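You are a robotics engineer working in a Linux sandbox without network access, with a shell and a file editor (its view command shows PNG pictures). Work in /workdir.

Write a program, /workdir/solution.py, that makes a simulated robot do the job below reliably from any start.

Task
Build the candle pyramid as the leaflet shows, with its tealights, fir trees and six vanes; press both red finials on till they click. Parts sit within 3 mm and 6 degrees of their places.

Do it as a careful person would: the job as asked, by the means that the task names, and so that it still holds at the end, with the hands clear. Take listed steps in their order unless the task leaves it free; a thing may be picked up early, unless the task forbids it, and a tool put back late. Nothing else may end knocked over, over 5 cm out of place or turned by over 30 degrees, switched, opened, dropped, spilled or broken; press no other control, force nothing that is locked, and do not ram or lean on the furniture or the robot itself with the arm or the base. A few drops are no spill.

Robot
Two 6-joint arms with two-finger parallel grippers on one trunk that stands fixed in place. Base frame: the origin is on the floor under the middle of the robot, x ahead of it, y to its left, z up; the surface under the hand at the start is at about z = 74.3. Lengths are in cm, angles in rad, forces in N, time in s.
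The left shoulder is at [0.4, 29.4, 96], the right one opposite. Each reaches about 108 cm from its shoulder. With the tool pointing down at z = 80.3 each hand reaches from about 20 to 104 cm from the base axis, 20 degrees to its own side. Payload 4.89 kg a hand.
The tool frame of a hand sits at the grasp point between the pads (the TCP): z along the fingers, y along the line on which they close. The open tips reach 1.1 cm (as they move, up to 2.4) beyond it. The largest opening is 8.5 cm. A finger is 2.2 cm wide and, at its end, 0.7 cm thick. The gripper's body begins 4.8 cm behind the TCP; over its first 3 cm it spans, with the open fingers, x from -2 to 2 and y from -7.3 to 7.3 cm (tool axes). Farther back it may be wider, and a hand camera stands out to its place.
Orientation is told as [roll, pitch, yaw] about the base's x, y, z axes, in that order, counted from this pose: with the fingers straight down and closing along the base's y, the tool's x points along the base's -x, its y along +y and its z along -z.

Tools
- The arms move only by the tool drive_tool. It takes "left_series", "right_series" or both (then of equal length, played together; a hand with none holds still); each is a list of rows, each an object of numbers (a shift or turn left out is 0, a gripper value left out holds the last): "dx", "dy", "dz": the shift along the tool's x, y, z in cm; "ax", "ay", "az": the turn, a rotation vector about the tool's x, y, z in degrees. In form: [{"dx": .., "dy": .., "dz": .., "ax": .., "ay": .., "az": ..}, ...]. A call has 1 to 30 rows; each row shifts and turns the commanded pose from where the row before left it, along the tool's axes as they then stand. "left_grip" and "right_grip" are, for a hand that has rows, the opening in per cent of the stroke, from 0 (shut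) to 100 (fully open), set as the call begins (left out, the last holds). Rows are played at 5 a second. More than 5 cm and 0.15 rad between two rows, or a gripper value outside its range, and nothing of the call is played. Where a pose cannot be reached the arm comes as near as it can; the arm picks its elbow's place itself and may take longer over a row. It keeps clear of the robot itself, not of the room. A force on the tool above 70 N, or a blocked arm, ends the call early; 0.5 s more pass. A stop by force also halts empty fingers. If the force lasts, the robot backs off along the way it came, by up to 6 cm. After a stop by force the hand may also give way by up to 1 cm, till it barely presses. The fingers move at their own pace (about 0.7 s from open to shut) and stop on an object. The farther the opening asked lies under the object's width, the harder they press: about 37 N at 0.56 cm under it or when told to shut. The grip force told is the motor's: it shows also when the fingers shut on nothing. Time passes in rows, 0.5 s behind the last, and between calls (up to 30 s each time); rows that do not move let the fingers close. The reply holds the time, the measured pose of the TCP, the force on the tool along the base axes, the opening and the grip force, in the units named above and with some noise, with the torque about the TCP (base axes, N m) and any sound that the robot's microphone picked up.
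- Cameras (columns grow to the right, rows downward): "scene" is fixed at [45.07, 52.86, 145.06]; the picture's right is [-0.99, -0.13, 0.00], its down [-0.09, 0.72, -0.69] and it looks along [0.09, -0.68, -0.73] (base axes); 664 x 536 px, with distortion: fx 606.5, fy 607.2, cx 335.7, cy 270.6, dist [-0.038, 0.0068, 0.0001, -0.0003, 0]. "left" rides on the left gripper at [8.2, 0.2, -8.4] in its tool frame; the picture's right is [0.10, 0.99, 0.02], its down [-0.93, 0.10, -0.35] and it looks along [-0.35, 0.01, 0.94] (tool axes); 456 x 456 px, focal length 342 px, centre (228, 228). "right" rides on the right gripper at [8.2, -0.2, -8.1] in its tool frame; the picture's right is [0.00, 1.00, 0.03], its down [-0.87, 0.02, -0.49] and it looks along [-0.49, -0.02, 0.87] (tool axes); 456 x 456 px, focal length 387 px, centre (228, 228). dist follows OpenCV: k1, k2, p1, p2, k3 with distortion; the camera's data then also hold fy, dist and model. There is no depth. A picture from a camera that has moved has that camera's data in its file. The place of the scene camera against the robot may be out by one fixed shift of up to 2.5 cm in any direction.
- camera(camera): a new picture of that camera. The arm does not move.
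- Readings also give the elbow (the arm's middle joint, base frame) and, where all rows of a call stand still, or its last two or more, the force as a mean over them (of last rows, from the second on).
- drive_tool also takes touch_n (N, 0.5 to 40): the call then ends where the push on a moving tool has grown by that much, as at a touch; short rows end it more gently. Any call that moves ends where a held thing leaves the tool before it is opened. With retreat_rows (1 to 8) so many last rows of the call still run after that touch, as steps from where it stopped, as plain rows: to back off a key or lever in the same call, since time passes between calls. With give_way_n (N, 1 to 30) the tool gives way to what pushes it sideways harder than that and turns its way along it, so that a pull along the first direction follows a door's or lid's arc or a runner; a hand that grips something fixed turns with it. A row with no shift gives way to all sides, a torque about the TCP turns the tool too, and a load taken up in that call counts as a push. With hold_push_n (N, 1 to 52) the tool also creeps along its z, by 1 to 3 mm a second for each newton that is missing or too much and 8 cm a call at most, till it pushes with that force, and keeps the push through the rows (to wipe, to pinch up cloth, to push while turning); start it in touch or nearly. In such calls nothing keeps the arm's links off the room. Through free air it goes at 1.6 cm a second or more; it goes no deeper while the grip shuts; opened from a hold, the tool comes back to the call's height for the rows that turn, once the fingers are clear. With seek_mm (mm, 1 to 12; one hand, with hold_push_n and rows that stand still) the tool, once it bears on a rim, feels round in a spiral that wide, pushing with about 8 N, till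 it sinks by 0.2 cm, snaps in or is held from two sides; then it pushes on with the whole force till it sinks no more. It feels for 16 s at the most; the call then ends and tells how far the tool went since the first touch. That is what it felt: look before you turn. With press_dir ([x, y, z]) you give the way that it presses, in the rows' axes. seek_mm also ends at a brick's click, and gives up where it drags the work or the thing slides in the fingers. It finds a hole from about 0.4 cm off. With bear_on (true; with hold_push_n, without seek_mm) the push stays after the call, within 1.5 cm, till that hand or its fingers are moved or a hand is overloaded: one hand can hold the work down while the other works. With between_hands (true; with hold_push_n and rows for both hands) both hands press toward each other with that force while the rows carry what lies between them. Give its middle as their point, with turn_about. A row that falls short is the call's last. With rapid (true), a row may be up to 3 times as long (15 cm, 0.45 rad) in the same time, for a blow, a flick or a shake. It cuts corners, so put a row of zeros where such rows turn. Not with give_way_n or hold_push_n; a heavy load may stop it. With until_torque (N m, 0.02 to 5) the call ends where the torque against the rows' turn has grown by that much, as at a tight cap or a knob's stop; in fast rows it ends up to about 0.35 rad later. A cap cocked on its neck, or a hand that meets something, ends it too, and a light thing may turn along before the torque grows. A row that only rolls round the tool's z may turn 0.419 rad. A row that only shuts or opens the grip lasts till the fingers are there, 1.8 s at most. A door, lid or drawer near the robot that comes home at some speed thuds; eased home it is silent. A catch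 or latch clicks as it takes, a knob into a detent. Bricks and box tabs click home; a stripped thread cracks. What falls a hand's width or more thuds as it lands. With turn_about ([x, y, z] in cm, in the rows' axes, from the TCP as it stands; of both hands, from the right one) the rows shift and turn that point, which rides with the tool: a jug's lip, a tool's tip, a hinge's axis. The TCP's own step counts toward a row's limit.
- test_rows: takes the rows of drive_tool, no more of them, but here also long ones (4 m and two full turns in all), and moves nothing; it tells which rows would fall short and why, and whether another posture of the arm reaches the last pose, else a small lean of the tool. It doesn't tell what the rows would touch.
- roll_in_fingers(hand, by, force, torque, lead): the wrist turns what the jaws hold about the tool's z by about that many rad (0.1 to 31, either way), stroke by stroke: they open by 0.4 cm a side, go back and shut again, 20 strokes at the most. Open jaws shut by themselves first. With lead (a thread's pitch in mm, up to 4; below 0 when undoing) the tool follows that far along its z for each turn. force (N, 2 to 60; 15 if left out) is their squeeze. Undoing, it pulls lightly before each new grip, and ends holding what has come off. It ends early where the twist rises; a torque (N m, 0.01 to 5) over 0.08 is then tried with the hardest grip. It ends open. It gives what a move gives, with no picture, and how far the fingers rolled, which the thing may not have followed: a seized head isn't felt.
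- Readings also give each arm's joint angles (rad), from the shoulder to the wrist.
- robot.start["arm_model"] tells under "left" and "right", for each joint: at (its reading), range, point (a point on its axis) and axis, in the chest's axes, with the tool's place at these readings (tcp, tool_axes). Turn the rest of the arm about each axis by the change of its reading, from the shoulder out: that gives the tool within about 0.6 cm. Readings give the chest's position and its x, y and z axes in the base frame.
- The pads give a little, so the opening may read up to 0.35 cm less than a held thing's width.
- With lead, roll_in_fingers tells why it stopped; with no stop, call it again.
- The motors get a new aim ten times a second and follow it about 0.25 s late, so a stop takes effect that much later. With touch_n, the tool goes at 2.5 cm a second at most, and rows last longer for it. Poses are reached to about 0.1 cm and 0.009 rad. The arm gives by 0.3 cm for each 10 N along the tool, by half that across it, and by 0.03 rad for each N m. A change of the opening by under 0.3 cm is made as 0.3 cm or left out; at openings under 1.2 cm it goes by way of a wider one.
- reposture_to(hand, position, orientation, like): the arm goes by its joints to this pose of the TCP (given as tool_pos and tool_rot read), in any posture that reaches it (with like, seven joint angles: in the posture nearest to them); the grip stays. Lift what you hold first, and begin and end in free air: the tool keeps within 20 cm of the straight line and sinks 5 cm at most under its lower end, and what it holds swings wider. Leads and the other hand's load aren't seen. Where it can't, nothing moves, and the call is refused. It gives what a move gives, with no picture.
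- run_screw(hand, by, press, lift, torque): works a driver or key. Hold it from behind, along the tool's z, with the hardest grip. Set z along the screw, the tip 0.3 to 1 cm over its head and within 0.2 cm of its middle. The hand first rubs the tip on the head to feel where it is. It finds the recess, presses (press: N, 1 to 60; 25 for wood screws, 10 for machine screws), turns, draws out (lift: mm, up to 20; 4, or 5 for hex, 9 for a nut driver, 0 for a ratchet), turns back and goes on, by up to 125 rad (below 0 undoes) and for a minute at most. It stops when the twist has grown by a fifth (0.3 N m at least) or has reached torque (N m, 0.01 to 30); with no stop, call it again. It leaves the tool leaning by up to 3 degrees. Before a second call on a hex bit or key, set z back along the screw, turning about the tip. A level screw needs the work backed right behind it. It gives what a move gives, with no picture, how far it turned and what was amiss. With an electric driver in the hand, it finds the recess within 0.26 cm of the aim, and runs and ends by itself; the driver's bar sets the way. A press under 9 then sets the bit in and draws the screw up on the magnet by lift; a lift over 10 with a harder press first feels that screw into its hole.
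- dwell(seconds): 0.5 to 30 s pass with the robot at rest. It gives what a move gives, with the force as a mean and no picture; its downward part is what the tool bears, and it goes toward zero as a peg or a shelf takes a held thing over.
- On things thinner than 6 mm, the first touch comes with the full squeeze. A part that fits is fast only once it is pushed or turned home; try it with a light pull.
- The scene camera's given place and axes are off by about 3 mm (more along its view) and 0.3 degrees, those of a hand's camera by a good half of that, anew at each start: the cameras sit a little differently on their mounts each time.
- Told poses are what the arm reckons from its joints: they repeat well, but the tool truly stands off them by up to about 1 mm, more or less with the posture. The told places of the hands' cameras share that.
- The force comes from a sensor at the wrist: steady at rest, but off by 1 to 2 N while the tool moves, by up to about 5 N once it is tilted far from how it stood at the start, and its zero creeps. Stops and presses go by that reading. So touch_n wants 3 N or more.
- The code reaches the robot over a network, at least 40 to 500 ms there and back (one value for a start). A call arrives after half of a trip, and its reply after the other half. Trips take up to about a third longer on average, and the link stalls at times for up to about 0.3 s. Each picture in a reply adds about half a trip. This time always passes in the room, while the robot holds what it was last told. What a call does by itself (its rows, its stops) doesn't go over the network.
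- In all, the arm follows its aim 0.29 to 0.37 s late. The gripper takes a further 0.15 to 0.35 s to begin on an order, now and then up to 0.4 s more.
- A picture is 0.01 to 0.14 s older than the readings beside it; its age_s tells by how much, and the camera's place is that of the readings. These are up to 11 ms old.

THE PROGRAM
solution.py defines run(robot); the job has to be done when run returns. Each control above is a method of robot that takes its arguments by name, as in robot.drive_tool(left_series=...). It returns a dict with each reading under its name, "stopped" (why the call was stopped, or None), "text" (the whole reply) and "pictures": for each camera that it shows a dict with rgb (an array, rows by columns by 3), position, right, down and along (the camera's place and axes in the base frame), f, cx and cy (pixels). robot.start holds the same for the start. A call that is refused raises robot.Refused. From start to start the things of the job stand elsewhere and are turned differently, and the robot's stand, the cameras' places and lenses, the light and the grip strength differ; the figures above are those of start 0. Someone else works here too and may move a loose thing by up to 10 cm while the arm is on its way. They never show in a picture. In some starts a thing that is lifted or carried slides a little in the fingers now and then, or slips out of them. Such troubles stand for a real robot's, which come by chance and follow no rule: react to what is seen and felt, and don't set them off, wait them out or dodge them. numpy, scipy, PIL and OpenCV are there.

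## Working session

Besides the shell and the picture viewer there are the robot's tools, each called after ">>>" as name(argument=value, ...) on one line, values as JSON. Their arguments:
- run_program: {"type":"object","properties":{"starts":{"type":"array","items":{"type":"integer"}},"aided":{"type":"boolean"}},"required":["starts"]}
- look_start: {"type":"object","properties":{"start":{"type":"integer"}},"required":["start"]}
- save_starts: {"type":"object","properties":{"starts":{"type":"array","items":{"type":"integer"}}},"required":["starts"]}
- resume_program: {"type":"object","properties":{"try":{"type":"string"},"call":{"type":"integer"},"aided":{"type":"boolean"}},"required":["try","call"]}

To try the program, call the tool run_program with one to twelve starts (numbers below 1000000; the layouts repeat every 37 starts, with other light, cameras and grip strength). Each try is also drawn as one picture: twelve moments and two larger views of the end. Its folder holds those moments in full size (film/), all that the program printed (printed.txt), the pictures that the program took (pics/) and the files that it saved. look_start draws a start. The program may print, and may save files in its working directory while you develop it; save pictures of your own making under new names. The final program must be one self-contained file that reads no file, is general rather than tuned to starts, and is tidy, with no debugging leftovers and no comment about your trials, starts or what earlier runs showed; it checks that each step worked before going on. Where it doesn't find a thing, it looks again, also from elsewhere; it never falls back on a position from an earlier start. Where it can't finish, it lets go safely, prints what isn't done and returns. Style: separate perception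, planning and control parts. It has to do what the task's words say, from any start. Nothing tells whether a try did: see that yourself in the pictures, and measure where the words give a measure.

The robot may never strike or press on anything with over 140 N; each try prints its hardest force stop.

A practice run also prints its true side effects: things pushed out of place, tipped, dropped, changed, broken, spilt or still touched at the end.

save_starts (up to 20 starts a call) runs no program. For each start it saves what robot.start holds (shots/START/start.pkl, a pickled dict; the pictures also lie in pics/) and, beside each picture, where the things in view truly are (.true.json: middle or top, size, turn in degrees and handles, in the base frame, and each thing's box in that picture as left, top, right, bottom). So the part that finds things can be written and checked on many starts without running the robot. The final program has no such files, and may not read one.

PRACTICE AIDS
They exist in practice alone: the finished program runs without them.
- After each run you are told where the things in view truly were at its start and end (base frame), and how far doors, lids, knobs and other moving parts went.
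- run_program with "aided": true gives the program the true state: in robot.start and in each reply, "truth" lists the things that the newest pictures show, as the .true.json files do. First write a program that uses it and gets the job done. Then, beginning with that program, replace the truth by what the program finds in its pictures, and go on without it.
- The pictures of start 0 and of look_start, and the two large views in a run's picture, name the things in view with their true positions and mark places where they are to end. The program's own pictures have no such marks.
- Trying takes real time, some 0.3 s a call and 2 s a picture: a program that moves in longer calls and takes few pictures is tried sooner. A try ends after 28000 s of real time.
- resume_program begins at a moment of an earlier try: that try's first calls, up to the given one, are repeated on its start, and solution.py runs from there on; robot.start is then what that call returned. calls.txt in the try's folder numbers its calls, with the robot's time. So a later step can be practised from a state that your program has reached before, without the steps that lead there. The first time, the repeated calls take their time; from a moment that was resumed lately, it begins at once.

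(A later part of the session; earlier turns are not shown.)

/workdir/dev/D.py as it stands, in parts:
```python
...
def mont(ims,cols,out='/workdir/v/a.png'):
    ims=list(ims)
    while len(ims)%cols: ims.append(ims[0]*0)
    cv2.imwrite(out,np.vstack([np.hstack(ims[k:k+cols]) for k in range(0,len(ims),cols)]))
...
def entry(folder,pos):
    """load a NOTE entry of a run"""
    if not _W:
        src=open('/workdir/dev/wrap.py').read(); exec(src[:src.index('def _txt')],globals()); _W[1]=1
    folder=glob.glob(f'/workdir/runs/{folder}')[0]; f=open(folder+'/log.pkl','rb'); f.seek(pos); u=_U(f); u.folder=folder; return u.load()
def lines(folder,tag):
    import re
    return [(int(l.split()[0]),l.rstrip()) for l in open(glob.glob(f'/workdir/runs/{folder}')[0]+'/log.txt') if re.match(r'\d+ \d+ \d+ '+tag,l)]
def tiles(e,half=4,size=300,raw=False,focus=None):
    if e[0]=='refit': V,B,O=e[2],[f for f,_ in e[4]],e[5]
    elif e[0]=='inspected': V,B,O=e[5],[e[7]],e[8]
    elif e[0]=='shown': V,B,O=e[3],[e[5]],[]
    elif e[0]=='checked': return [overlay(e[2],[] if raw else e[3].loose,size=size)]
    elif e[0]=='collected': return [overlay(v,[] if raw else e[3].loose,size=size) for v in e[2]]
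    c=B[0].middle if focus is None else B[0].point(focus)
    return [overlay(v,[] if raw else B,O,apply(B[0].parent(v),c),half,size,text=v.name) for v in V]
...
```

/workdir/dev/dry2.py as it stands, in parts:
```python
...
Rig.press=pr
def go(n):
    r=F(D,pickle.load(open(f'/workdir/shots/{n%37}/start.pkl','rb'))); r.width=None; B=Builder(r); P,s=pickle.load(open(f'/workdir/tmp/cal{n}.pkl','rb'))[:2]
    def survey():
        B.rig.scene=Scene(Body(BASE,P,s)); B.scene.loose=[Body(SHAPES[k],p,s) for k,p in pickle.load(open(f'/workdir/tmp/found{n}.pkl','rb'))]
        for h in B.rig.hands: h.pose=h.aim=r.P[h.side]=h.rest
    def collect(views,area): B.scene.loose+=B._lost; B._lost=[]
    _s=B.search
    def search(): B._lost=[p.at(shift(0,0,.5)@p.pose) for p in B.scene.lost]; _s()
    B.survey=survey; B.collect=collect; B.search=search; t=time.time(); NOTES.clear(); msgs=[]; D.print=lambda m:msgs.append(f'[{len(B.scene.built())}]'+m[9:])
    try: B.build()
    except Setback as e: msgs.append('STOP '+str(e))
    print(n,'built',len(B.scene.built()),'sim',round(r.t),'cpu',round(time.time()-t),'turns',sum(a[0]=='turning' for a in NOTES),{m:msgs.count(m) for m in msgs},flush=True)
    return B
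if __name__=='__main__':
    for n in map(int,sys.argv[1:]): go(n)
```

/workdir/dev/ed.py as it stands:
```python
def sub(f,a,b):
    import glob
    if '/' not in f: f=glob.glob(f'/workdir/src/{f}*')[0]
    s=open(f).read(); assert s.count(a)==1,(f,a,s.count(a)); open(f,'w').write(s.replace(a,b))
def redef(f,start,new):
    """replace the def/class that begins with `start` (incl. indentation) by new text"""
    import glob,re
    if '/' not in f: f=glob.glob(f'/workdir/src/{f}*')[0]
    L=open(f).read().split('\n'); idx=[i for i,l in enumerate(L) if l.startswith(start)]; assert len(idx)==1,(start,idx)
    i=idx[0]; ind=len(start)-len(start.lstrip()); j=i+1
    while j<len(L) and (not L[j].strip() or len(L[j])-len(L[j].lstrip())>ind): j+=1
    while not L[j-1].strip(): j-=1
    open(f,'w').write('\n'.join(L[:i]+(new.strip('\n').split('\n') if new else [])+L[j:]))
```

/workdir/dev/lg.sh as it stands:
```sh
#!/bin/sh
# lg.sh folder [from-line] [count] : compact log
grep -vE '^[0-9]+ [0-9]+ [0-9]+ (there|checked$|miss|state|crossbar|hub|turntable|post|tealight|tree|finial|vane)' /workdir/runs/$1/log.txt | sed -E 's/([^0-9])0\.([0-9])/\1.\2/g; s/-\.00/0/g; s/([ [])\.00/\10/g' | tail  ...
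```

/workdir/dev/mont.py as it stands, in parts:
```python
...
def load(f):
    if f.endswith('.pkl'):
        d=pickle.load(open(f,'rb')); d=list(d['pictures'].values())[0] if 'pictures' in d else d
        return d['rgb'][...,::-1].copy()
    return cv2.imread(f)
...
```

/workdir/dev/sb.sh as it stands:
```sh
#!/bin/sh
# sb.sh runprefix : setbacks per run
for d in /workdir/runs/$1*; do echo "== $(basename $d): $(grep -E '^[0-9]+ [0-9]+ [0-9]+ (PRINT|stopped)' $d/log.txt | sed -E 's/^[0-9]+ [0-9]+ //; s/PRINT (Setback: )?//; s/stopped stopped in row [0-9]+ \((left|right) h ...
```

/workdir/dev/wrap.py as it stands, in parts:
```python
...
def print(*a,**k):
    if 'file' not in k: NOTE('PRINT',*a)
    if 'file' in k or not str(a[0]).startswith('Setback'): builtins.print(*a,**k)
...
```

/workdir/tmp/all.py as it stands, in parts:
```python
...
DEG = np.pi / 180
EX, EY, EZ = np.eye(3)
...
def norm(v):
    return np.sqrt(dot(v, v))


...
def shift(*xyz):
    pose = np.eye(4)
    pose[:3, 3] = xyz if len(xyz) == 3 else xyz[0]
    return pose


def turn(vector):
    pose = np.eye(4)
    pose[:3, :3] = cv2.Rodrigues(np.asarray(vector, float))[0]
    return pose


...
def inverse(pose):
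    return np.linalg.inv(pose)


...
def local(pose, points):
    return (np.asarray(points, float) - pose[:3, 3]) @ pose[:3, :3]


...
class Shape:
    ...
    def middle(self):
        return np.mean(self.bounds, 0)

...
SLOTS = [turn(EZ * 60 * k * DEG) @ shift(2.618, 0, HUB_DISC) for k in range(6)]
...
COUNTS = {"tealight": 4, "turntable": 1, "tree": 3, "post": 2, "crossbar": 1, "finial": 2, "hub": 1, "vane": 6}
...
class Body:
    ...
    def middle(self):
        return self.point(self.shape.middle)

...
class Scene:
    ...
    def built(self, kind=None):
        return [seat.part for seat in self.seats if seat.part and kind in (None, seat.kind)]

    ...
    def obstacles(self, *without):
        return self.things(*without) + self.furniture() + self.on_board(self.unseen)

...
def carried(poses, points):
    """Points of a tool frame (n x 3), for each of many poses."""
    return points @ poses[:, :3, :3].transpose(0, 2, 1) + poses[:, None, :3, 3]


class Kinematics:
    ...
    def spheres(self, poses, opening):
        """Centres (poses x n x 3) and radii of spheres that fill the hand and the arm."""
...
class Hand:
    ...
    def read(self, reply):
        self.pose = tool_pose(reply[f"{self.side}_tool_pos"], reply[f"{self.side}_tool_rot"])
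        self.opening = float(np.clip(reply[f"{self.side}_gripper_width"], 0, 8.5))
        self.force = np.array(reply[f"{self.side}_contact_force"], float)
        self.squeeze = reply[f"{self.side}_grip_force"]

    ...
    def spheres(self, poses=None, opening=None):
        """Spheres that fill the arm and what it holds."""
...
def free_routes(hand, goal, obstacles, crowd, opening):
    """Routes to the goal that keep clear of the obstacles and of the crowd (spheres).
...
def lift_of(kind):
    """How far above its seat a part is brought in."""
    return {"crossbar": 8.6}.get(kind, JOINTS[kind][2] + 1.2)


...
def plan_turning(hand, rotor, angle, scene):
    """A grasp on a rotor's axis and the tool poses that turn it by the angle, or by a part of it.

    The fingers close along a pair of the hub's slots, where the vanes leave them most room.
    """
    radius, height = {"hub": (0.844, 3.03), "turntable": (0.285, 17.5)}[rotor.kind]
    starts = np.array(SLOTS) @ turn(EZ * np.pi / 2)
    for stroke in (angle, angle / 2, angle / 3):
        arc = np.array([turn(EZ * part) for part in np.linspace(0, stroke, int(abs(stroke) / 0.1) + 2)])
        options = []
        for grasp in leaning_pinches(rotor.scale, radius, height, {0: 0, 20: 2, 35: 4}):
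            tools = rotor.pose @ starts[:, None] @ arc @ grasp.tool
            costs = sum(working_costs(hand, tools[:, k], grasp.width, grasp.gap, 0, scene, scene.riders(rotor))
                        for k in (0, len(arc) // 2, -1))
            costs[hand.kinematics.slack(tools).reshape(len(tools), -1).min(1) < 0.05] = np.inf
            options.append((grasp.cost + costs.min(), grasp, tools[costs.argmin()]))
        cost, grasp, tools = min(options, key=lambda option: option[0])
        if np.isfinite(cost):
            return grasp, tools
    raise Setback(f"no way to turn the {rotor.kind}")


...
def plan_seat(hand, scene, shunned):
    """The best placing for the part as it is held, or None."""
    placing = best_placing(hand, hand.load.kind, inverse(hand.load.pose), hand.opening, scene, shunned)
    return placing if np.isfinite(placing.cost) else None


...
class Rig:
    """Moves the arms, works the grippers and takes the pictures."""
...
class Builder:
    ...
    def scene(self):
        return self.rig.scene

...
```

>>> run_program(starts=[6,7,11,25,16,18,19,20])

```text
start 6: the program ran to its end; ended at 1587 s after 864 calls; force stops 0; side effects: none; picture: runs/022_start6/film.png
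truly, at the start (base frame, cm): red tealight middle [45.1, 15.7, 74.7], turned 31.0 degrees; red tealight middle [44.7, 6.3, 74.7], turned -96.0 degrees; red tealight middle [35.9, -2.2, 74.7], turned -83.0 degrees; red tealight middle [46.2, -4.5, 74.7], turned -162.0 degrees; turntable with spindle middle [61.6, 25.0, 84.0], turned -86.0 degrees; green fir tree middle [45.0, 22.6, 76.9], turned -160.0 degrees; green fir tree middle [51.0, 25.2, 76.9], turned 121.0 degrees; green fir tree middle [54.0, 40.3, 76.9], turned 7.0 degrees; turned post middle [61.0, 33.6, 81.7], turned 180.0 degrees; turned post middle [60.6, 39.3, 81.7], turned -86.0 degrees; brown crossbar middle [38.3, 1.5, 75.2], turned -80.0 degrees; slotted vane hub middle [65.3, -14.9, 75.8], turned -86.0 degrees; wooden vane middle [42.0, -18.7, 74.9], turned -47.0 degrees; wooden vane middle [37.9, -31.3, 74.2], turned -57.0 degrees; wooden vane middle [48.7, -20.8, 75.3], turned -83.0 degrees; wooden vane middle [45.7, -35.9, 74.3], turned -81.0 degrees
truly, at the end (base frame, cm): red tealight middle [64.4, -1.3, 76.6], turned 19.0 degrees; red tealight middle [53.9, 9.9, 76.6], turned -140.0 degrees; red tealight middle [54.7, -2.0, 76.6], turned -52.0 degrees; red tealight middle [63.6, 10.6, 76.6], turned -155.0 degrees; turntable with spindle middle [59.2, 4.3, 84.8], turned -134.0 degrees; green fir tree middle [58.5, 1.8, 79.6], turned -145.0 degrees; green fir tree middle [61.7, 5.0, 79.6], turned 41.0 degrees; green fir tree middle [57.2, 6.2, 79.6], turned -73.0 degrees; turned post middle [58.5, 13.8, 82.1], turned 148.0 degrees; turned post middle [59.8, -5.2, 82.1], turned -118.0 degrees; brown crossbar middle [59.2, 4.3, 88.2], turned -86.0 degrees; slotted vane hub middle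 [59.2, 4.3, 94.5], turned -76.0 degrees; wooden vane middle [42.0, -18.7, 74.9], turned -47.0 degrees; wooden vane middle [37.9, -31.3, 74.2], turned -57.0 degrees; wooden vane middle [37.0, 36.9, 75.0], turned -83.0 degrees; wooden vane middle [63.4, 8.4, 93.9], turned 44.0 degrees
Stopped: the grip missed. Not done: 3 x vane.

start 7: the program ran to its end; ended at 1411 s after 824 calls; force stops 0; side effects: none; picture: runs/022_start7/film.png
truly, at the start (base frame, cm): red tealight middle [62.5, 5.1, 75.2], turned -62.0 degrees; red tealight middle [64.6, -1.9, 75.2], turned 175.0 degrees; red tealight middle [65.2, -7.9, 75.2], turned -148.0 degrees; red tealight middle [66.8, -13.9, 75.2], turned -65.0 degrees; turntable with spindle middle [76.8, 18.9, 84.9], turned -77.0 degrees; green fir tree middle [62.9, 11.7, 77.6], turned -79.0 degrees; green fir tree middle [71.5, 13.2, 77.6], turned 151.0 degrees; green fir tree middle [69.0, 33.8, 77.6], turned 14.0 degrees; turned post middle [74.7, 27.6, 82.5], turned -107.0 degrees; turned post middle [73.4, 33.4, 82.5], turned 85.0 degrees; brown crossbar middle [58.9, -5.7, 75.8], turned 104.0 degrees; slotted vane hub middle [89.9, -30.0, 76.4], turned 120.0 degrees; wooden vane middle [63.6, -27.7, 76.2], turned -77.0 degrees; wooden vane middle [61.7, -40.2, 74.8], turned -50.0 degrees; wooden vane middle [71.2, -25.9, 76.2], turned -77.0 degrees; wooden vane middle [75.3, -35.0, 75.5], turned 116.0 degrees
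truly, at the end (base frame, cm): red tealight middle [74.2, -10.1, 77.2], turned -48.0 degrees; red tealight middle [71.4, 2.0, 77.2], turned 116.0 degrees; red tealight middle [84.1, -7.7, 77.2], turned 175.0 degrees; red tealight middle [81.3, 4.3, 77.2], turned -22.0 degrees; turntable with spindle middle [77.8, -2.9, 85.8], turned -96.0 degrees; green fir tree middle [78.9, -5.4, 80.4], turned -6.0 degrees; green fir tree middle [75.0, -2.6, 80.4], turned -8.0 degrees; turned post middle [80.1, -12.5, 83.0], turned -130.0 degrees; turned post middle [75.5, 6.8, 83.0], turned 70.0 degrees; brown crossbar middle [77.8, -2.9, 89.3], turned 103.0 degrees; slotted vane hub middle [77.7, -2.9, 95.9], turned 137.0 degrees; wooden vane middle [63.6, -27.7, 76.2], turned -77.0 degrees; wooden vane middle [61.7, -40.2, 74.8], turned -50.0 degrees; wooden vane middle [71.8, -4.7, 95.3], turned -163.0 degrees; wooden vane middle [73.2, 1.3, 95.2], turned 137.0 degrees; wooden vane middle [52.0, 20.0, 75.8], turned -112.0 degrees
Stopped: the grip missed. Not done: 3 x vane.

start 11: the program ran to its end; ended at 1322 s after 860 calls; force stops 0; side effects: py finial0 on the floor; picture: runs/022_start11/film.png
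truly, at the start (base frame, cm): red tealight middle [63.4, 25.4, 75.3], turned -91.0 degrees; red tealight middle [65.1, 8.6, 75.3], turned 91.0 degrees; red tealight middle [58.3, 21.6, 75.3], turned 178.0 degrees; red tealight middle [52.4, 4.0, 74.4], turned -117.0 degrees; turntable with spindle middle [79.7, 26.0, 84.4], turned -85.0 degrees; green fir tree middle [72.7, 26.8, 77.5], turned -170.0 degrees; green fir tree middle [66.3, 20.2, 77.5], turned -46.0 degrees; green fir tree middle [84.5, 45.7, 76.7], turned -41.0 degrees; turned post middle [78.9, 34.4, 82.2], turned -85.0 degrees; turned post middle [78.4, 40.1, 82.2], turned -71.0 degrees; brown crossbar middle [59.3, 5.2, 75.8], turned 98.0 degrees; slotted vane hub middle [84.4, -13.4, 76.4], turned -85.0 degrees; wooden vane middle [59.2, -17.0, 75.8], turned 51.0 degrees; wooden vane middle [63.7, -27.2, 75.7], turned 93.0 degrees; wooden vane middle [68.8, -15.3, 76.2], turned -85.0 degrees; wooden vane middle [69.9, -27.1, 76.2], turned -85.0 degrees
truly, at the end (base frame, cm): red tealight middle [83.2, 0.1, 77.2], turned -104.0 degrees; red tealight middle [82.1, 11.7, 77.2], turned 122.0 degrees; red tealight middle [73.6, -0.9, 77.2], turned 163.0 degrees; red tealight middle [72.5, 10.8, 77.2], turned -89.0 degrees; turntable with spindle middle [77.9, 5.4, 85.3], turned -121.0 degrees; green fir tree middle [77.8, 2.9, 80.1], turned -100.0 degrees; green fir tree middle [80.2, 6.7, 80.1], turned -179.0 degrees; green fir tree middle [75.6, 6.8, 80.1], turned -17.0 degrees; turned post middle [77.0, 14.8, 82.6], turned -107.0 degrees; turned post middle [78.8, -3.9, 82.6], turned -103.0 degrees; brown crossbar middle [77.9, 5.4, 88.6], turned 96.0 degrees; slotted vane hub middle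 [84.4, -13.4, 76.4], turned -85.0 degrees; wooden vane middle [58.9, -17.3, 75.8], turned 38.0 degrees; wooden vane middle [63.7, -27.2, 75.7], turned 92.0 degrees; wooden vane middle [68.8, -15.3, 76.2], turned -85.0 degrees; wooden vane middle [69.9, -27.1, 76.2], turned -85.0 degrees
Stopped: a finial is not to be found. Not done: 1 x finial, 1 x hub, 6 x vane.

start 25: the program ran to its end; ended at 1410 s after 887 calls; force stops 0; side effects: none; picture: runs/022_start25/film.png
truly, at the start (base frame, cm): red tealight middle [44.5, 12.8, 75.8], turned -56.0 degrees; red tealight middle [43.0, 21.4, 75.8], turned 107.0 degrees; red tealight middle [35.3, 13.8, 75.8], turned 8.0 degrees; red tealight middle [50.4, -8.9, 75.8], turned 68.0 degrees; turntable with spindle middle [50.5, 24.3, 85.4], turned 102.0 degrees; green fir tree middle [53.6, 18.3, 78.2], turned -174.0 degrees; green fir tree middle [44.3, 6.6, 78.2], turned -123.0 degrees; green fir tree middle [52.8, 34.6, 78.2], turned 90.0 degrees; turned post middle [59.1, 31.9, 83.1], turned -79.0 degrees; turned post middle [58.0, 37.8, 83.1], turned -79.0 degrees; brown crossbar middle [39.4, -2.2, 76.4], turned 109.0 degrees; slotted vane hub middle [72.7, -24.4, 77.0], turned 176.0 degrees; wooden vane middle [45.8, -23.0, 76.8], turned -79.0 degrees; wooden vane middle [48.1, -35.3, 76.8], turned -79.0 degrees; wooden vane middle [42.2, -39.6, 75.2], turned -79.0 degrees; wooden vane middle [54.0, -32.1, 76.1], turned 96.0 degrees
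truly, at the end (base frame, cm): red tealight middle [64.8, 8.3, 77.8], turned -26.0 degrees; red tealight middle [67.1, -3.8, 77.8], turned 82.0 degrees; red tealight middle [57.1, -5.8, 77.8], turned -6.0 degrees; turntable with spindle middle [60.9, 1.3, 86.4], turned 38.0 degrees; green fir tree middle [62.0, 3.9, 81.0], turned 78.0 degrees; green fir tree middle [62.6, -0.9, 81.0], turned -51.0 degrees; green fir tree middle [58.2, 0.9, 81.0], turned 30.0 degrees; turned post middle [62.8, -8.5, 83.6], turned -119.0 degrees; brown crossbar middle [60.9, 1.3, 90.0], turned 101.0 degrees; slotted vane hub middle [60.9, 1.3, 96.5], turned -172.0 degrees; wooden vane middle [63.3, 7.0, 96.0], turned 67.0 degrees; wooden vane middle [57.1, 6.2, 95.8], turned 128.0 degrees; wooden vane middle [54.8, 0.5, 95.9], turned -172.0 degrees; wooden vane middle [54.0, -32.1, 76.1], turned 96.0 degrees; wooden vane middle [36.1, 25.7, 76.2], turned -120.0 degrees; wooden vane middle [62.2, -30.7, 76.1], turned 105.0 degrees
Stopped: the grip missed. Not done: 3 x vane.

start 16: the program ran to its end; ended at 1394 s after 744 calls; force stops 0; side effects: none; picture: runs/022_start16/film.png
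truly, at the start (base frame, cm): red tealight middle [41.1, 7.3, 74.8], turned 38.0 degrees; red tealight middle [45.0, -3.0, 74.8], turned 28.0 degrees; red tealight middle [45.4, -10.5, 74.8], turned 16.0 degrees; red tealight middle [43.2, -17.4, 74.8], turned 27.0 degrees; turntable with spindle middle [57.4, 14.1, 83.8], turned -81.0 degrees; green fir tree middle [49.1, 13.6, 77.0], turned 9.0 degrees; green fir tree middle [43.9, 15.7, 77.0], turned 101.0 degrees; green fir tree middle [37.2, 20.6, 77.0], turned -50.0 degrees; turned post middle [56.1, 22.4, 81.6], turned -81.0 degrees; turned post middle [55.2, 27.9, 81.6], turned -81.0 degrees; brown crossbar middle [37.6, -9.2, 75.3], turned -81.0 degrees; slotted vane hub middle [64.3, -24.4, 75.9], turned -81.0 degrees; wooden vane middle [41.8, -28.4, 75.7], turned -81.0 degrees; wooden vane middle [43.6, -39.9, 75.7], turned -81.0 degrees; wooden vane middle [49.0, -27.3, 75.7], turned -81.0 degrees; wooden vane middle [51.2, -50.7, 74.5], turned 114.0 degrees
truly, at the end (base frame, cm): red tealight middle [53.0, -12.8, 76.7], turned 9.0 degrees; red tealight middle [51.2, -1.3, 76.7], turned 99.0 degrees; red tealight middle [60.6, 0.2, 76.7], turned 51.0 degrees; turntable with spindle middle [56.8, -6.3, 84.7], turned -129.0 degrees; green fir tree middle [56.4, -8.9, 79.6], turned 80.0 degrees; green fir tree middle [54.8, -4.6, 79.6], turned 40.0 degrees; green fir tree middle [59.2, -5.3, 79.6], turned 114.0 degrees; turned post middle [55.4, 2.9, 82.1], turned -111.0 degrees; turned post middle [58.2, -15.5, 82.1], turned -111.0 degrees; brown crossbar middle [56.8, -6.3, 88.0], turned -81.0 degrees; slotted vane hub middle [56.8, -6.2, 94.1], turned -55.0 degrees; wooden vane middle [41.8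, -28.4, 75.7], turned -81.0 degrees; wooden vane middle [35.6, 20.9, 75.3], turned -114.0 degrees; wooden vane middle [49.0, -27.3, 75.7], turned -81.0 degrees; wooden vane middle [59.3, -1.1, 93.5], turned 64.0 degrees; wooden vane middle [56.9, -28.2, 75.0], turned -48.0 degrees
Stopped: the grip missed. Not done: 5 x vane.

start 18: the program ran to its end; ended at 1249 s after 821 calls; force stops 0; side effects: none; picture: runs/022_start18/film.png
truly, at the start (base frame, cm): red tealight middle [63.3, 7.4, 76.4], turned 42.0 degrees; red tealight middle [62.0, 0.3, 76.4], turned -36.0 degrees; red tealight middle [50.4, -1.2, 76.4], turned -102.0 degrees; red tealight middle [60.9, -13.8, 76.4], turned -20.0 degrees; turntable with spindle middle [78.7, 17.0, 85.8], turned -91.0 degrees; green fir tree middle [69.3, 15.5, 78.6], turned -118.0 degrees; green fir tree middle [61.6, 17.4, 78.6], turned 64.0 degrees; green fir tree middle [84.0, 29.3, 78.6], turned 43.0 degrees; turned post middle [78.8, 25.7, 83.5], turned -91.0 degrees; turned post middle [78.9, 31.6, 83.5], turned -91.0 degrees; brown crossbar middle [54.2, -3.5, 76.9], turned 89.0 degrees; slotted vane hub middle [83.6, -32.8, 77.5], turned 79.0 degrees; wooden vane middle [55.1, -24.0, 77.2], turned -91.0 degrees; wooden vane middle [50.1, -34.8, 75.7], turned -52.0 degrees; wooden vane middle [62.7, -24.1, 77.2], turned -91.0 degrees; wooden vane middle [57.8, -45.8, 75.7], turned 140.0 degrees
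truly, at the end (base frame, cm): red tealight middle [69.4, -9.7, 78.3], turned 13.0 degrees; red tealight middle [69.6, 2.2, 78.3], turned 24.0 degrees; red tealight middle [79.3, -10.0, 78.3], turned -98.0 degrees; turntable with spindle middle [74.5, -3.9, 86.7], turned -108.0 degrees; green fir tree middle [75.0, -6.6, 81.4], turned -76.0 degrees; green fir tree middle [71.8, -3.0, 81.4], turned 63.0 degrees; green fir tree middle [76.5, -2.1, 81.4], turned 27.0 degrees; turned post middle [74.2, -13.5, 83.9], turned -124.0 degrees; turned post middle [74.6, 5.9, 83.9], turned 167.0 degrees; brown crossbar middle [74.4, -3.9, 90.1], turned 89.0 degrees; slotted vane hub middle [74.4, -3.8, 96.5], turned 92.0 degrees; wooden vane middle [55.1, -24.0, 77.2], turned -91.0 degrees; wooden vane middle [74.2, 2.2, 95.9], turned 92.0 degrees; wooden vane middle [62.7, -24.1, 77.2], turned -91.0 degrees; wooden vane middle [57.8, -45.8, 75.7], turned 140.0 degrees; wooden vane middle [55.4, 19.8, 76.9], turned -113.0 degrees
Stopped: the grip missed. Not done: 4 x vane.

start 19: the program ran to its end; ended at 1493 s after 880 calls; force stops 0; side effects: none; picture: runs/022_start19/film.png
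truly, at the start (base frame, cm): red tealight middle [55.1, 14.5, 76.6], turned 120.0 degrees; red tealight middle [45.5, -5.6, 76.6], turned -31.0 degrees; red tealight middle [43.5, -10.8, 76.6], turned -141.0 degrees; red tealight middle [43.0, -18.8, 76.6], turned -62.0 degrees; turntable with spindle middle [62.0, 11.3, 85.9], turned -91.0 degrees; green fir tree middle [48.2, 5.8, 78.8], turned -22.0 degrees; green fir tree middle [45.8, 10.9, 78.8], turned -128.0 degrees; green fir tree middle [58.1, 21.6, 78.8], turned -134.0 degrees; turned post middle [62.2, 19.9, 83.6], turned -173.0 degrees; turned post middle [62.4, 25.6, 83.6], turned -91.0 degrees; brown crossbar middle [38.8, -10.3, 77.1], turned 75.0 degrees; slotted vane hub middle [67.0, -38.2, 77.7], turned 33.0 degrees; wooden vane middle [37.7, -32.6, 76.8], turned 2.0 degrees; wooden vane middle [36.6, -48.5, 76.0], turned 21.0 degrees; wooden vane middle [46.0, -28.9, 77.5], turned -91.0 degrees; wooden vane middle [45.7, -40.8, 77.5], turned -91.0 degrees
truly, at the end (base frame, cm): red tealight middle [62.7, -3.4, 78.5], turned -42.0 degrees; turntable with spindle middle [57.7, -9.1, 86.7], turned -107.0 degrees; turned post middle [57.9, 0.4, 84.0], turned 154.0 degrees; turned post middle [57.5, -18.7, 84.0], turned -115.0 degrees; wooden vane middle [37.6, -32.6, 76.8], turned 2.0 degrees; wooden vane middle [39.4, 25.2, 76.9], turned -102.0 degrees; checked napkin middle [63.1, -59.4, 76.6], its own corners [[64.9, -55.6, 75.0], [71.4, -62.0, 77.2], [57.7, -62.7, 75.1], [59.1, -51.7, 75.1]], 22% lying open
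Stopped: the grip missed. Not done: 2 x vane.

start 20: the program ran to its end; ended at 1487 s after 868 calls; force stops 0; side effects: none; picture: runs/022_start20/film.png
truly, at the start (base frame, cm): red tealight middle [46.1, -0.2, 76.2], turned -158.0 degrees; red tealight middle [48.0, -4.6, 76.2], turned -42.0 degrees; red tealight middle [35.9, -18.2, 75.8], turned -120.0 degrees; red tealight middle [48.3, -14.1, 76.2], turned -171.0 degrees; turntable with spindle middle [62.4, 12.9, 85.5], turned -85.0 degrees; green fir tree middle [51.0, 6.4, 78.4], turned -75.0 degrees; green fir tree middle [56.6, 9.3, 78.4], turned 144.0 degrees; green fir tree middle [57.0, 34.3, 77.6], turned -120.0 degrees; turned post middle [61.6, 21.5, 83.2], turned -85.0 degrees; turned post middle [61.3, 30.2, 83.1], turned -55.0 degrees; brown crossbar middle [41.4, -8.0, 76.7], turned 89.0 degrees; slotted vane hub middle [67.0, -34.4, 77.3], turned 159.0 degrees; wooden vane middle [41.4, -28.3, 76.4], turned 161.0 degrees; wooden vane middle [39.7, -51.3, 75.6], turned -53.0 degrees; wooden vane middle [39.7, -37.0, 75.7], turned -163.0 degrees; wooden vane middle [53.8, -44.0, 76.4], turned -115.0 degrees
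truly, at the end (base frame, cm): red tealight middle [65.8, -13.4, 78.1], turned -173.0 degrees; red tealight middle [56.0, -14.2, 78.1], turned -97.0 degrees; red tealight middle [54.9, -2.5, 78.1], turned -86.0 degrees; red tealight middle [64.8, -1.5, 78.1], turned -155.0 degrees; turntable with spindle middle [60.4, -8.0, 86.4], turned -117.0 degrees; green fir tree middle [60.5, -10.7, 81.1], turned -52.0 degrees; green fir tree middle [58.0, -6.7, 81.1], turned 177.0 degrees; turned post middle [59.6, 1.6, 83.7], turned -120.0 degrees; turned post middle [61.3, -17.5, 83.7], turned -100.0 degrees; brown crossbar middle [60.4, -8.0, 89.8], turned 95.0 degrees; slotted vane hub middle [60.4, -7.9, 96.0], turned -174.0 degrees; wooden vane middle [41.4, -28.3, 76.4], turned 161.0 degrees; wooden vane middle [66.3, -7.3, 95.6], turned 6.0 degrees; wooden vane middle [40.4, 23.5, 76.7], turned -112.0 degrees; wooden vane middle [54.5, -8.6, 95.7], turned -174.0 degrees; wooden vane middle [56.9, -3.1, 95.5], turned 126.0 degrees
Stopped: the grip missed. Not done: 2 x vane.
```

```bash
cd /workdir/dev && cat > e.py <<'EOF'
from ed import *
sub('60','starts = np.array(SLOTS) @ turn(EZ * np.pi / 2)','starts = np.array([turn(EZ * degrees * DEG) for degrees in range(30, 360, 60)])')
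EOF
python e.py; cat > t.py <<'EOF'
from D import *
B=entry('021_start8',lines('021_start8','state')[-1][0])[1]; sc=B.scene; hub=sc.built('hub')[0]
for a in (-2.6,-1,1,2):
    g,T=plan_turning(B.rig.hands[1],hub,a,sc); print(len(T),(inverse(hub.pose)@T[0])[:3,[1,3]].T.ravel())
EOF
OMP_NUM_THREADS=1 python t.py; cd ..; dev/sb.sh 022 5;  dev/lg.sh 022_start11 1 5000 | grep -A34 "placed crossbar" | cut -c1-140
```

```text
28 [0.5  0.87 0.   0.   0.   5.49]
12 [ 1.   -0.   -0.    0.    0.    5.49]
12 [ 0.5  -0.87 -0.    0.    0.    5.49]
22 [-0.5  -0.87 -0.    0.    0.    5.49]
== 022_start11: 786 : the held thing left the tool 0.28 0.10|786 a finial slipped out of the fingers.|863 a finial is not to be found.|928 a finial is not to be found.|994 a finial is not to be found.|
== 022_start16: 1174 a vane is no longer where it was.|1275 the grip missed.|1289 the grip missed.|1302 the grip missed.|1316 the grip missed.|
== 022_start18: 538 the post is not over its place.|786 : the held thing left the tool 1.00 0.10|786 a finial slipped out of the fingers.|1140 the grip missed.|1151 the grip missed.|
== 022_start19: 1378 the grip missed.|1391 the grip missed.|1403 the grip missed.|1415 the grip missed.|1426 the grip missed.|
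== 022_start20: 1126 no free way for the right arm.|1367 the grip missed.|1380 the grip missed.|1392 the grip missed.|1404 the grip missed.|
== 022_start25: 210 : the held thing left the tool 3.76 2.40|752 the finial needs another grip.|1301 the grip missed.|1312 the grip missed.|1323 the grip missed.|
== 022_start6: 121 : the held thing left the tool 4.45 0.00|241 a tealight is no longer where it was.|1056 a vane is not where it was.|1457 the grip missed.|1470 the grip missed.|
== 022_start7: 1292 the grip missed.|1304 the grip missed.|1316 the grip missed.|1328 the grip missed.|1341 the grip missed.|
934878 426 695 placed crossbar [.01 -.04 -.01] [.33 -.04 .03]
976459 432 708 inspected finial .50 2.11 91.77
983859 432 708 pickup finial left 7.28 1.80 21.95 [57.72 37.55 77.30]
992842 438 718 gripped False 1.80 1.72 58.70 [.50 -.50 -1.00]
993076 440 720 refit finial .42 [-.26 -.07 -.15] [-.38 1.49 -.03]
999718 452 741 refit finial .45 [.23 -.01 .07] [-.09 -.07 -.28] post .54 [.03 -.08 .03] [-.12 -.08 -6.76]
1008731 454 747 felt True 1.35 .17 [-1.70 .70 2.00]
1008963 455 749 felt True 1.35 .17 [-1.30 .30 2.30]
1009195 456 750 pressing [-1.60 .20 4.60] [.03 -.01 -.05] 0
1009437 457 751 pressing [-1.40 .50 6.90] [.04 -.03 -.05] 0
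1009679 458 752 pressing [-2.20 .50 9.40] [.04 -.04 -.01] 0
1009921 459 752 pressing [-1.80 .20 14.10] [.06 -.04 -.02] 0
1010163 460 754 pressing [-1.70 .60 15.20] [.16 -.03 -.04] 1
1010405 465 758 refit finial .36 [.01 .06 -.06] [-.08 -.49 -17.69] post .57 [-.02 .03 .01] [.02 .12 -3.31]
1018236 465 758 placed finial [-.03 -.01 .02] [0 -.58 0]
1059174 471 768 inspected finial .43 .54 92.03
1066574 471 768 pickup finial right 10.75 1.80 32.35 [50.26 20.52 76.41]
1075381 477 780 gripped False 1.80 1.76 94.20 [-.60 -.20 0]
1075615 479 782 refit finial .50 [-.10 -.04 -.06] [.06 -.08 .31]
1082258 481 786 stopped stopped in row 13 (right hand): the held thing left the tool; the comm .28 .10
1082374 481 786 PRINT Setback: a finial slipped out of the fingers.
1082635 492 800 collected {'finial': 1}
1092864 538 863 collected {'finial': 1}
1112392 538 863 PRINT Setback: a finial is not to be found.
1112645 584 928 collected {'finial': 1}
1132173 584 928 PRINT Setback: a finial is not to be found.
1132426 630 994 collected {'finial': 1}
1151954 630 994 PRINT Setback: a finial is not to be found.
1152207 676 1060 collected {'finial': 1}
1171735 676 1060 PRINT Setback: a finial is not to be found.
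1171988 722 1126 collected {'finial': 1}
1191516 722 1126 PRINT Setback: a finial is not to be found.
1191769 768 1191 collected {'finial': 1}
1211297 768 1191 PRINT Setback: a finial is not to be found.
1211550 814 1256 collected {'finial': 1}
```

```bash
cd /workdir && sed -n 479,483p runs/022_start11/calls.txt | cut -c1-300; ls runs/022_start11 runs/022_start11/film; for d in runs/018* runs/02*; do dev/lg.sh $(basename $d) 1 5000 | awk -v d=$(basename $d) '/ pickup /{p=$5" "$6" tilt "$9} / gripped /{g=$3; f=$8; w=$7} /slipped out/{print d, p, "w",w,"F",f}'; done
```

```text
479 782.5 s camera
480 783.1 s test_rows
481 786.3 s drive_tool
482 789.0 s drive_tool
483 790.2 s drive_tool
runs/022_start11:
calls.txt
film
film.png
log.pkl
log.txt
pics
printed.txt
raw.txt
solution.py

runs/022_start11/film:
00_0s.png
01_39s.png
02_100s.png
03_162s.png
04_230s.png
05_321s.png
06_447s.png
07_618s.png
08_810s.png
09_998s.png
10_1170s.png
11_1322s.png
018_start0 vane right tilt 19.75 w .27 F 31.40
018_start0 vane right tilt 47.17 w 1.67 F 22.90
020_start14 post left tilt .13 w 1.92 F 46.80
020_start24 hub right tilt .12 w 1.68 F 57.30
021_start11 hub right tilt 14.90 w 1.68 F 67.90
021_start25 tealight left tilt 1.02 w 3.76 F 2.90
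021_start8 finial left tilt 21.10 w 1.79 F 50.00
021_start8 finial left tilt 18.68 w 1.76 F 46.10
021_start8 vane right tilt 47.93 w 1.68 F 47.30
021_start9 crossbar right tilt .30 w 2.48 F 30.10
022_start11 finial right tilt 32.35 w 1.76 F 94.20
022_start18 finial left tilt 23.06 w 1.80 F 52.80
```

```bash
cd /workdir/dev && cat > t.py <<'EOF'
from D import *
R='022_start11'
B=entry(R,[p for p,_ in lines(R,'state') if p<1059174][-1])[1]; sc=B.scene
e=entry(R,1059174); part=min(sc.loose,key=lambda p:norm(p.middle-e[7].middle)); sc.loose.remove(part)
r=entry(R,1075615); v=r[2][0]; hand=B.rig.hands[1]; hand.load=r[4][0][0]; hand.opening=1.76
for h in B.rig.hands: h.pose=h.aim=v.tools[h.side] if hasattr(v,'tools') else v.hands[h.side]
pl=plan_seat(hand,sc,[]); goal=shift(0,0,lift_of('finial'))@pl.tool
for poses in free_routes(hand,goal,sc.obstacles(),B.rig.hands[0].spheres(),1.76):
    print(local(sc.base.pose,carried(poses,hand.load.middle[None])[:,0]).round(0).tolist()); break
c=entry(R,1082635); mont(tiles(r,4,300)+tiles(c,4,300),4)
EOF
OMP_NUM_THREADS=1 python t.py; grep -E "^48[12] " ../runs/022_start11/raw.txt | cut -c1-400; grep -h -o "'heard': '[^']*'" ../runs/02*/raw.txt | sort | uniq -c
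```

```text
[[-16.0, -25.0, 3.0], [-13.0, -26.0, 4.0], [-9.0, -26.0, 5.0], [-6.0, -26.0, 7.0], [-2.0, -27.0, 8.0], [2.0, -27.0, 10.0], [6.0, -27.0, 11.0], [10.0, -28.0, 13.0], [14.0, -28.0, 14.0], [18.0, -28.0, 16.0], [22.0, -28.0, 17.0], [25.0, -28.0, 18.0], [25.0, -26.0, 19.0], [23.0, -22.0, 18.0], [21.0, -19.0, 18.0], [19.0, -16.0, 18.0], [17.0, -13.0, 18.0], [15.0, -10.0, 17.0], [13.0, -6.0, 17.0], [11.0, -3.0, 17.0], [10.0, -1.0, 16.0], [9.0, 0.0, 16.0]]
481 786.3 {'right_series': 22} ['heard: thud', 'stopped in row 13 (right hand): the held thing left the tool; the commanded pose is now the measured one'] {'heard': 'thud', 'stopped in row 13 (right hand)': 'the held thing left the tool; the commanded pose is now the measured one'}
482 789.0 {'left_series': 10} ['heard: thud, thud, thud'] {'heard': 'thud, thud, thud'}
     37 'heard': 'snap'
      4 'heard': 'thud'
      1 'heard': 'thud, thud, thud'
```

View /workdir/v/a.png

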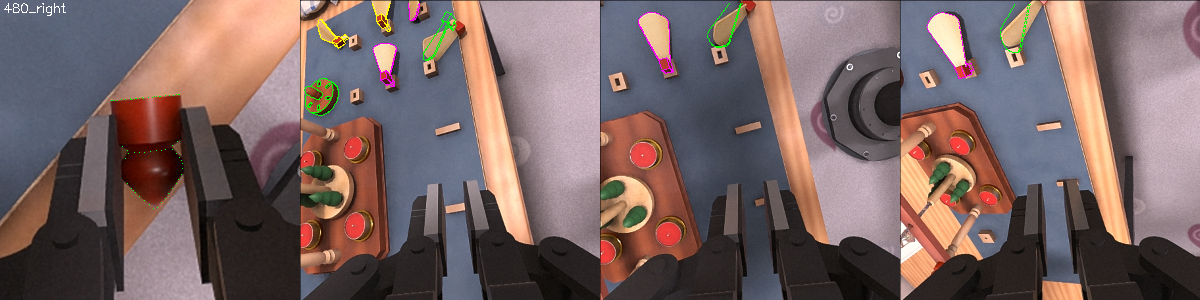

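```bash
cd /workdir/dev && cat fake.py par.sh; cat >> dry2.py <<'EOF'
EOF
python - <<'EOF'
s=open('dry2.py').read()
s=s.replace("def go(n):","""EXP=[]
_d=Rig.drive
def dr(s,hand,poses,*a,**k):
    if hand.load and len(poses)>3 and 'touch_n' not in k:
        p=local(s.scene.base.pose,carried(np.array(poses),hand.load.middle[None])[:,0]); EXP.append((hand.load.kind,np.minimum(np.exp(-(p[:,1]+28)/(3+.25*np.maximum(p[:,2],0))),1),p[:,2]))
    return _d(s,hand,poses,*a,**k)
Rig.drive=dr
def go(n):
    EXP.clear()""")
s=s.replace("    return B\n","    print('   risk',{k:(round(float(np.concatenate([e[1] for e in EXP if e[0]==k]).mean()),2),round(float(np.concatenate([e[2] for e in EXP if e[0]==k]).mean()))) for k in COUNTS},'rows',sum(len(e[1]) for e in EXP))\n    return B\n")
s=s.replace("B.survey=survey;","B.survey=survey; B.audit=lambda:None;")
open('dry2.py','w').write(s)
EOF
./par.sh dry2.py 17 8 2 5
```

```text
"""kinematic stand-in robot for dry runs"""
import pickle,numpy as np
class Fake:
    class Refused(Exception): pass
    def __init__(s,S,start):
        s.S=S; s.start=start; s.t=0; s.P={d:S.tool_pose(start[d+'_tool_pos'],start[d+'_tool_rot']) for d in S.SIDES}; s.w={d:8.5 for d in S.SIDES}
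        s.M={d:S.inverse(s.P[d])@S.told_pose(start['pictures'][d]) for d in S.SIDES}
    def drive_tool(s,**k):
        S=s.S; r={'stopped':None,'text':''}
        for d in S.SIDES:
            for row in k.get(d+'_series',[]):
                t=[row.get(a,0) for a in ('dx','dy','dz')]; a=np.radians([row.get(a,0) for a in ('ax','ay','az')])
                assert np.linalg.norm(t)<=5 and np.linalg.norm(a)<=.15,(t,a)
                s.P[d]=s.P[d]@S.shift(t)@S.turn(a); s.t+=.2
            if d+'_grip' in k: s.w[d]=k[d+'_grip']*.085
            r.update({d+'_tool_pos':s.P[d][:3,3],d+'_tool_rot':S.Rotation.from_matrix(s.P[d][:3,:3]@S.TOOL_DOWN).as_euler('xyz'),d+'_gripper_width':s.w[d],d+'_contact_force':[0,0,0]})
        s.t+=.7; r['time_s']=s.t; return r
    def test_rows(s,**k): return {'text':''}
    def camera(s,camera):
        p=dict(s.start['pictures'][camera])
        if camera in s.P: C=s.P[camera]@s.M[camera]; p.update(position=C[:3,3],right=C[:3,0],down=C[:3,1],along=C[:3,2])
        return {'pictures':{camera:p}}
#!/bin/sh
# par.sh script args... : runs two at a time
s=$1; shift; cd /workdir/dev; echo "$@" | tr ' ' '\n' | OMP_NUM_THREADS=1 xargs -P2 -n1 python $s 2>&1
17 built 20 sim 996 cpu 77 turns 3 {}
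   risk {'tealight': (0.01, 3), 'turntable': (0.01, 12), 'tree': (0.02, 7), 'post': (0.01, 11), 'crossbar': (0.11, 9), 'finial': (0.12, 13), 'hub': (0.02, 13), 'vane': (0.1, 12)} rows 536
8 built 20 sim 974 cpu 98 turns 1 {}
   risk {'tealight': (0.11, 3), 'turntable': (0.01, 12), 'tree': (0.01, 8), 'post': (0.03, 13), 'crossbar': (0.11, 10), 'finial': (0.09, 11), 'hub': (0.02, 14), 'vane': (0.1, 14)} rows 544
2 built 20 sim 995 cpu 91 turns 4 {}
   risk {'tealight': (0.08, 3), 'turntable': (0.01, 12), 'tree': (0.01, 7), 'post': (0.02, 10), 'crossbar': (0.15, 10), 'finial': (0.26, 13), 'hub': (0.01, 12), 'vane': (0.11, 14)} rows 591
5 built 20 sim 984 cpu 103 turns 1 {}
   risk {'tealight': (0.08, 3), 'turntable': (0.01, 12), 'tree': (0.01, 7), 'post': (0.01, 13), 'crossbar': (0.13, 10), 'finial': (0.09, 13), 'hub': (0.01, 13), 'vane': (0.09, 18)} rows 604
```

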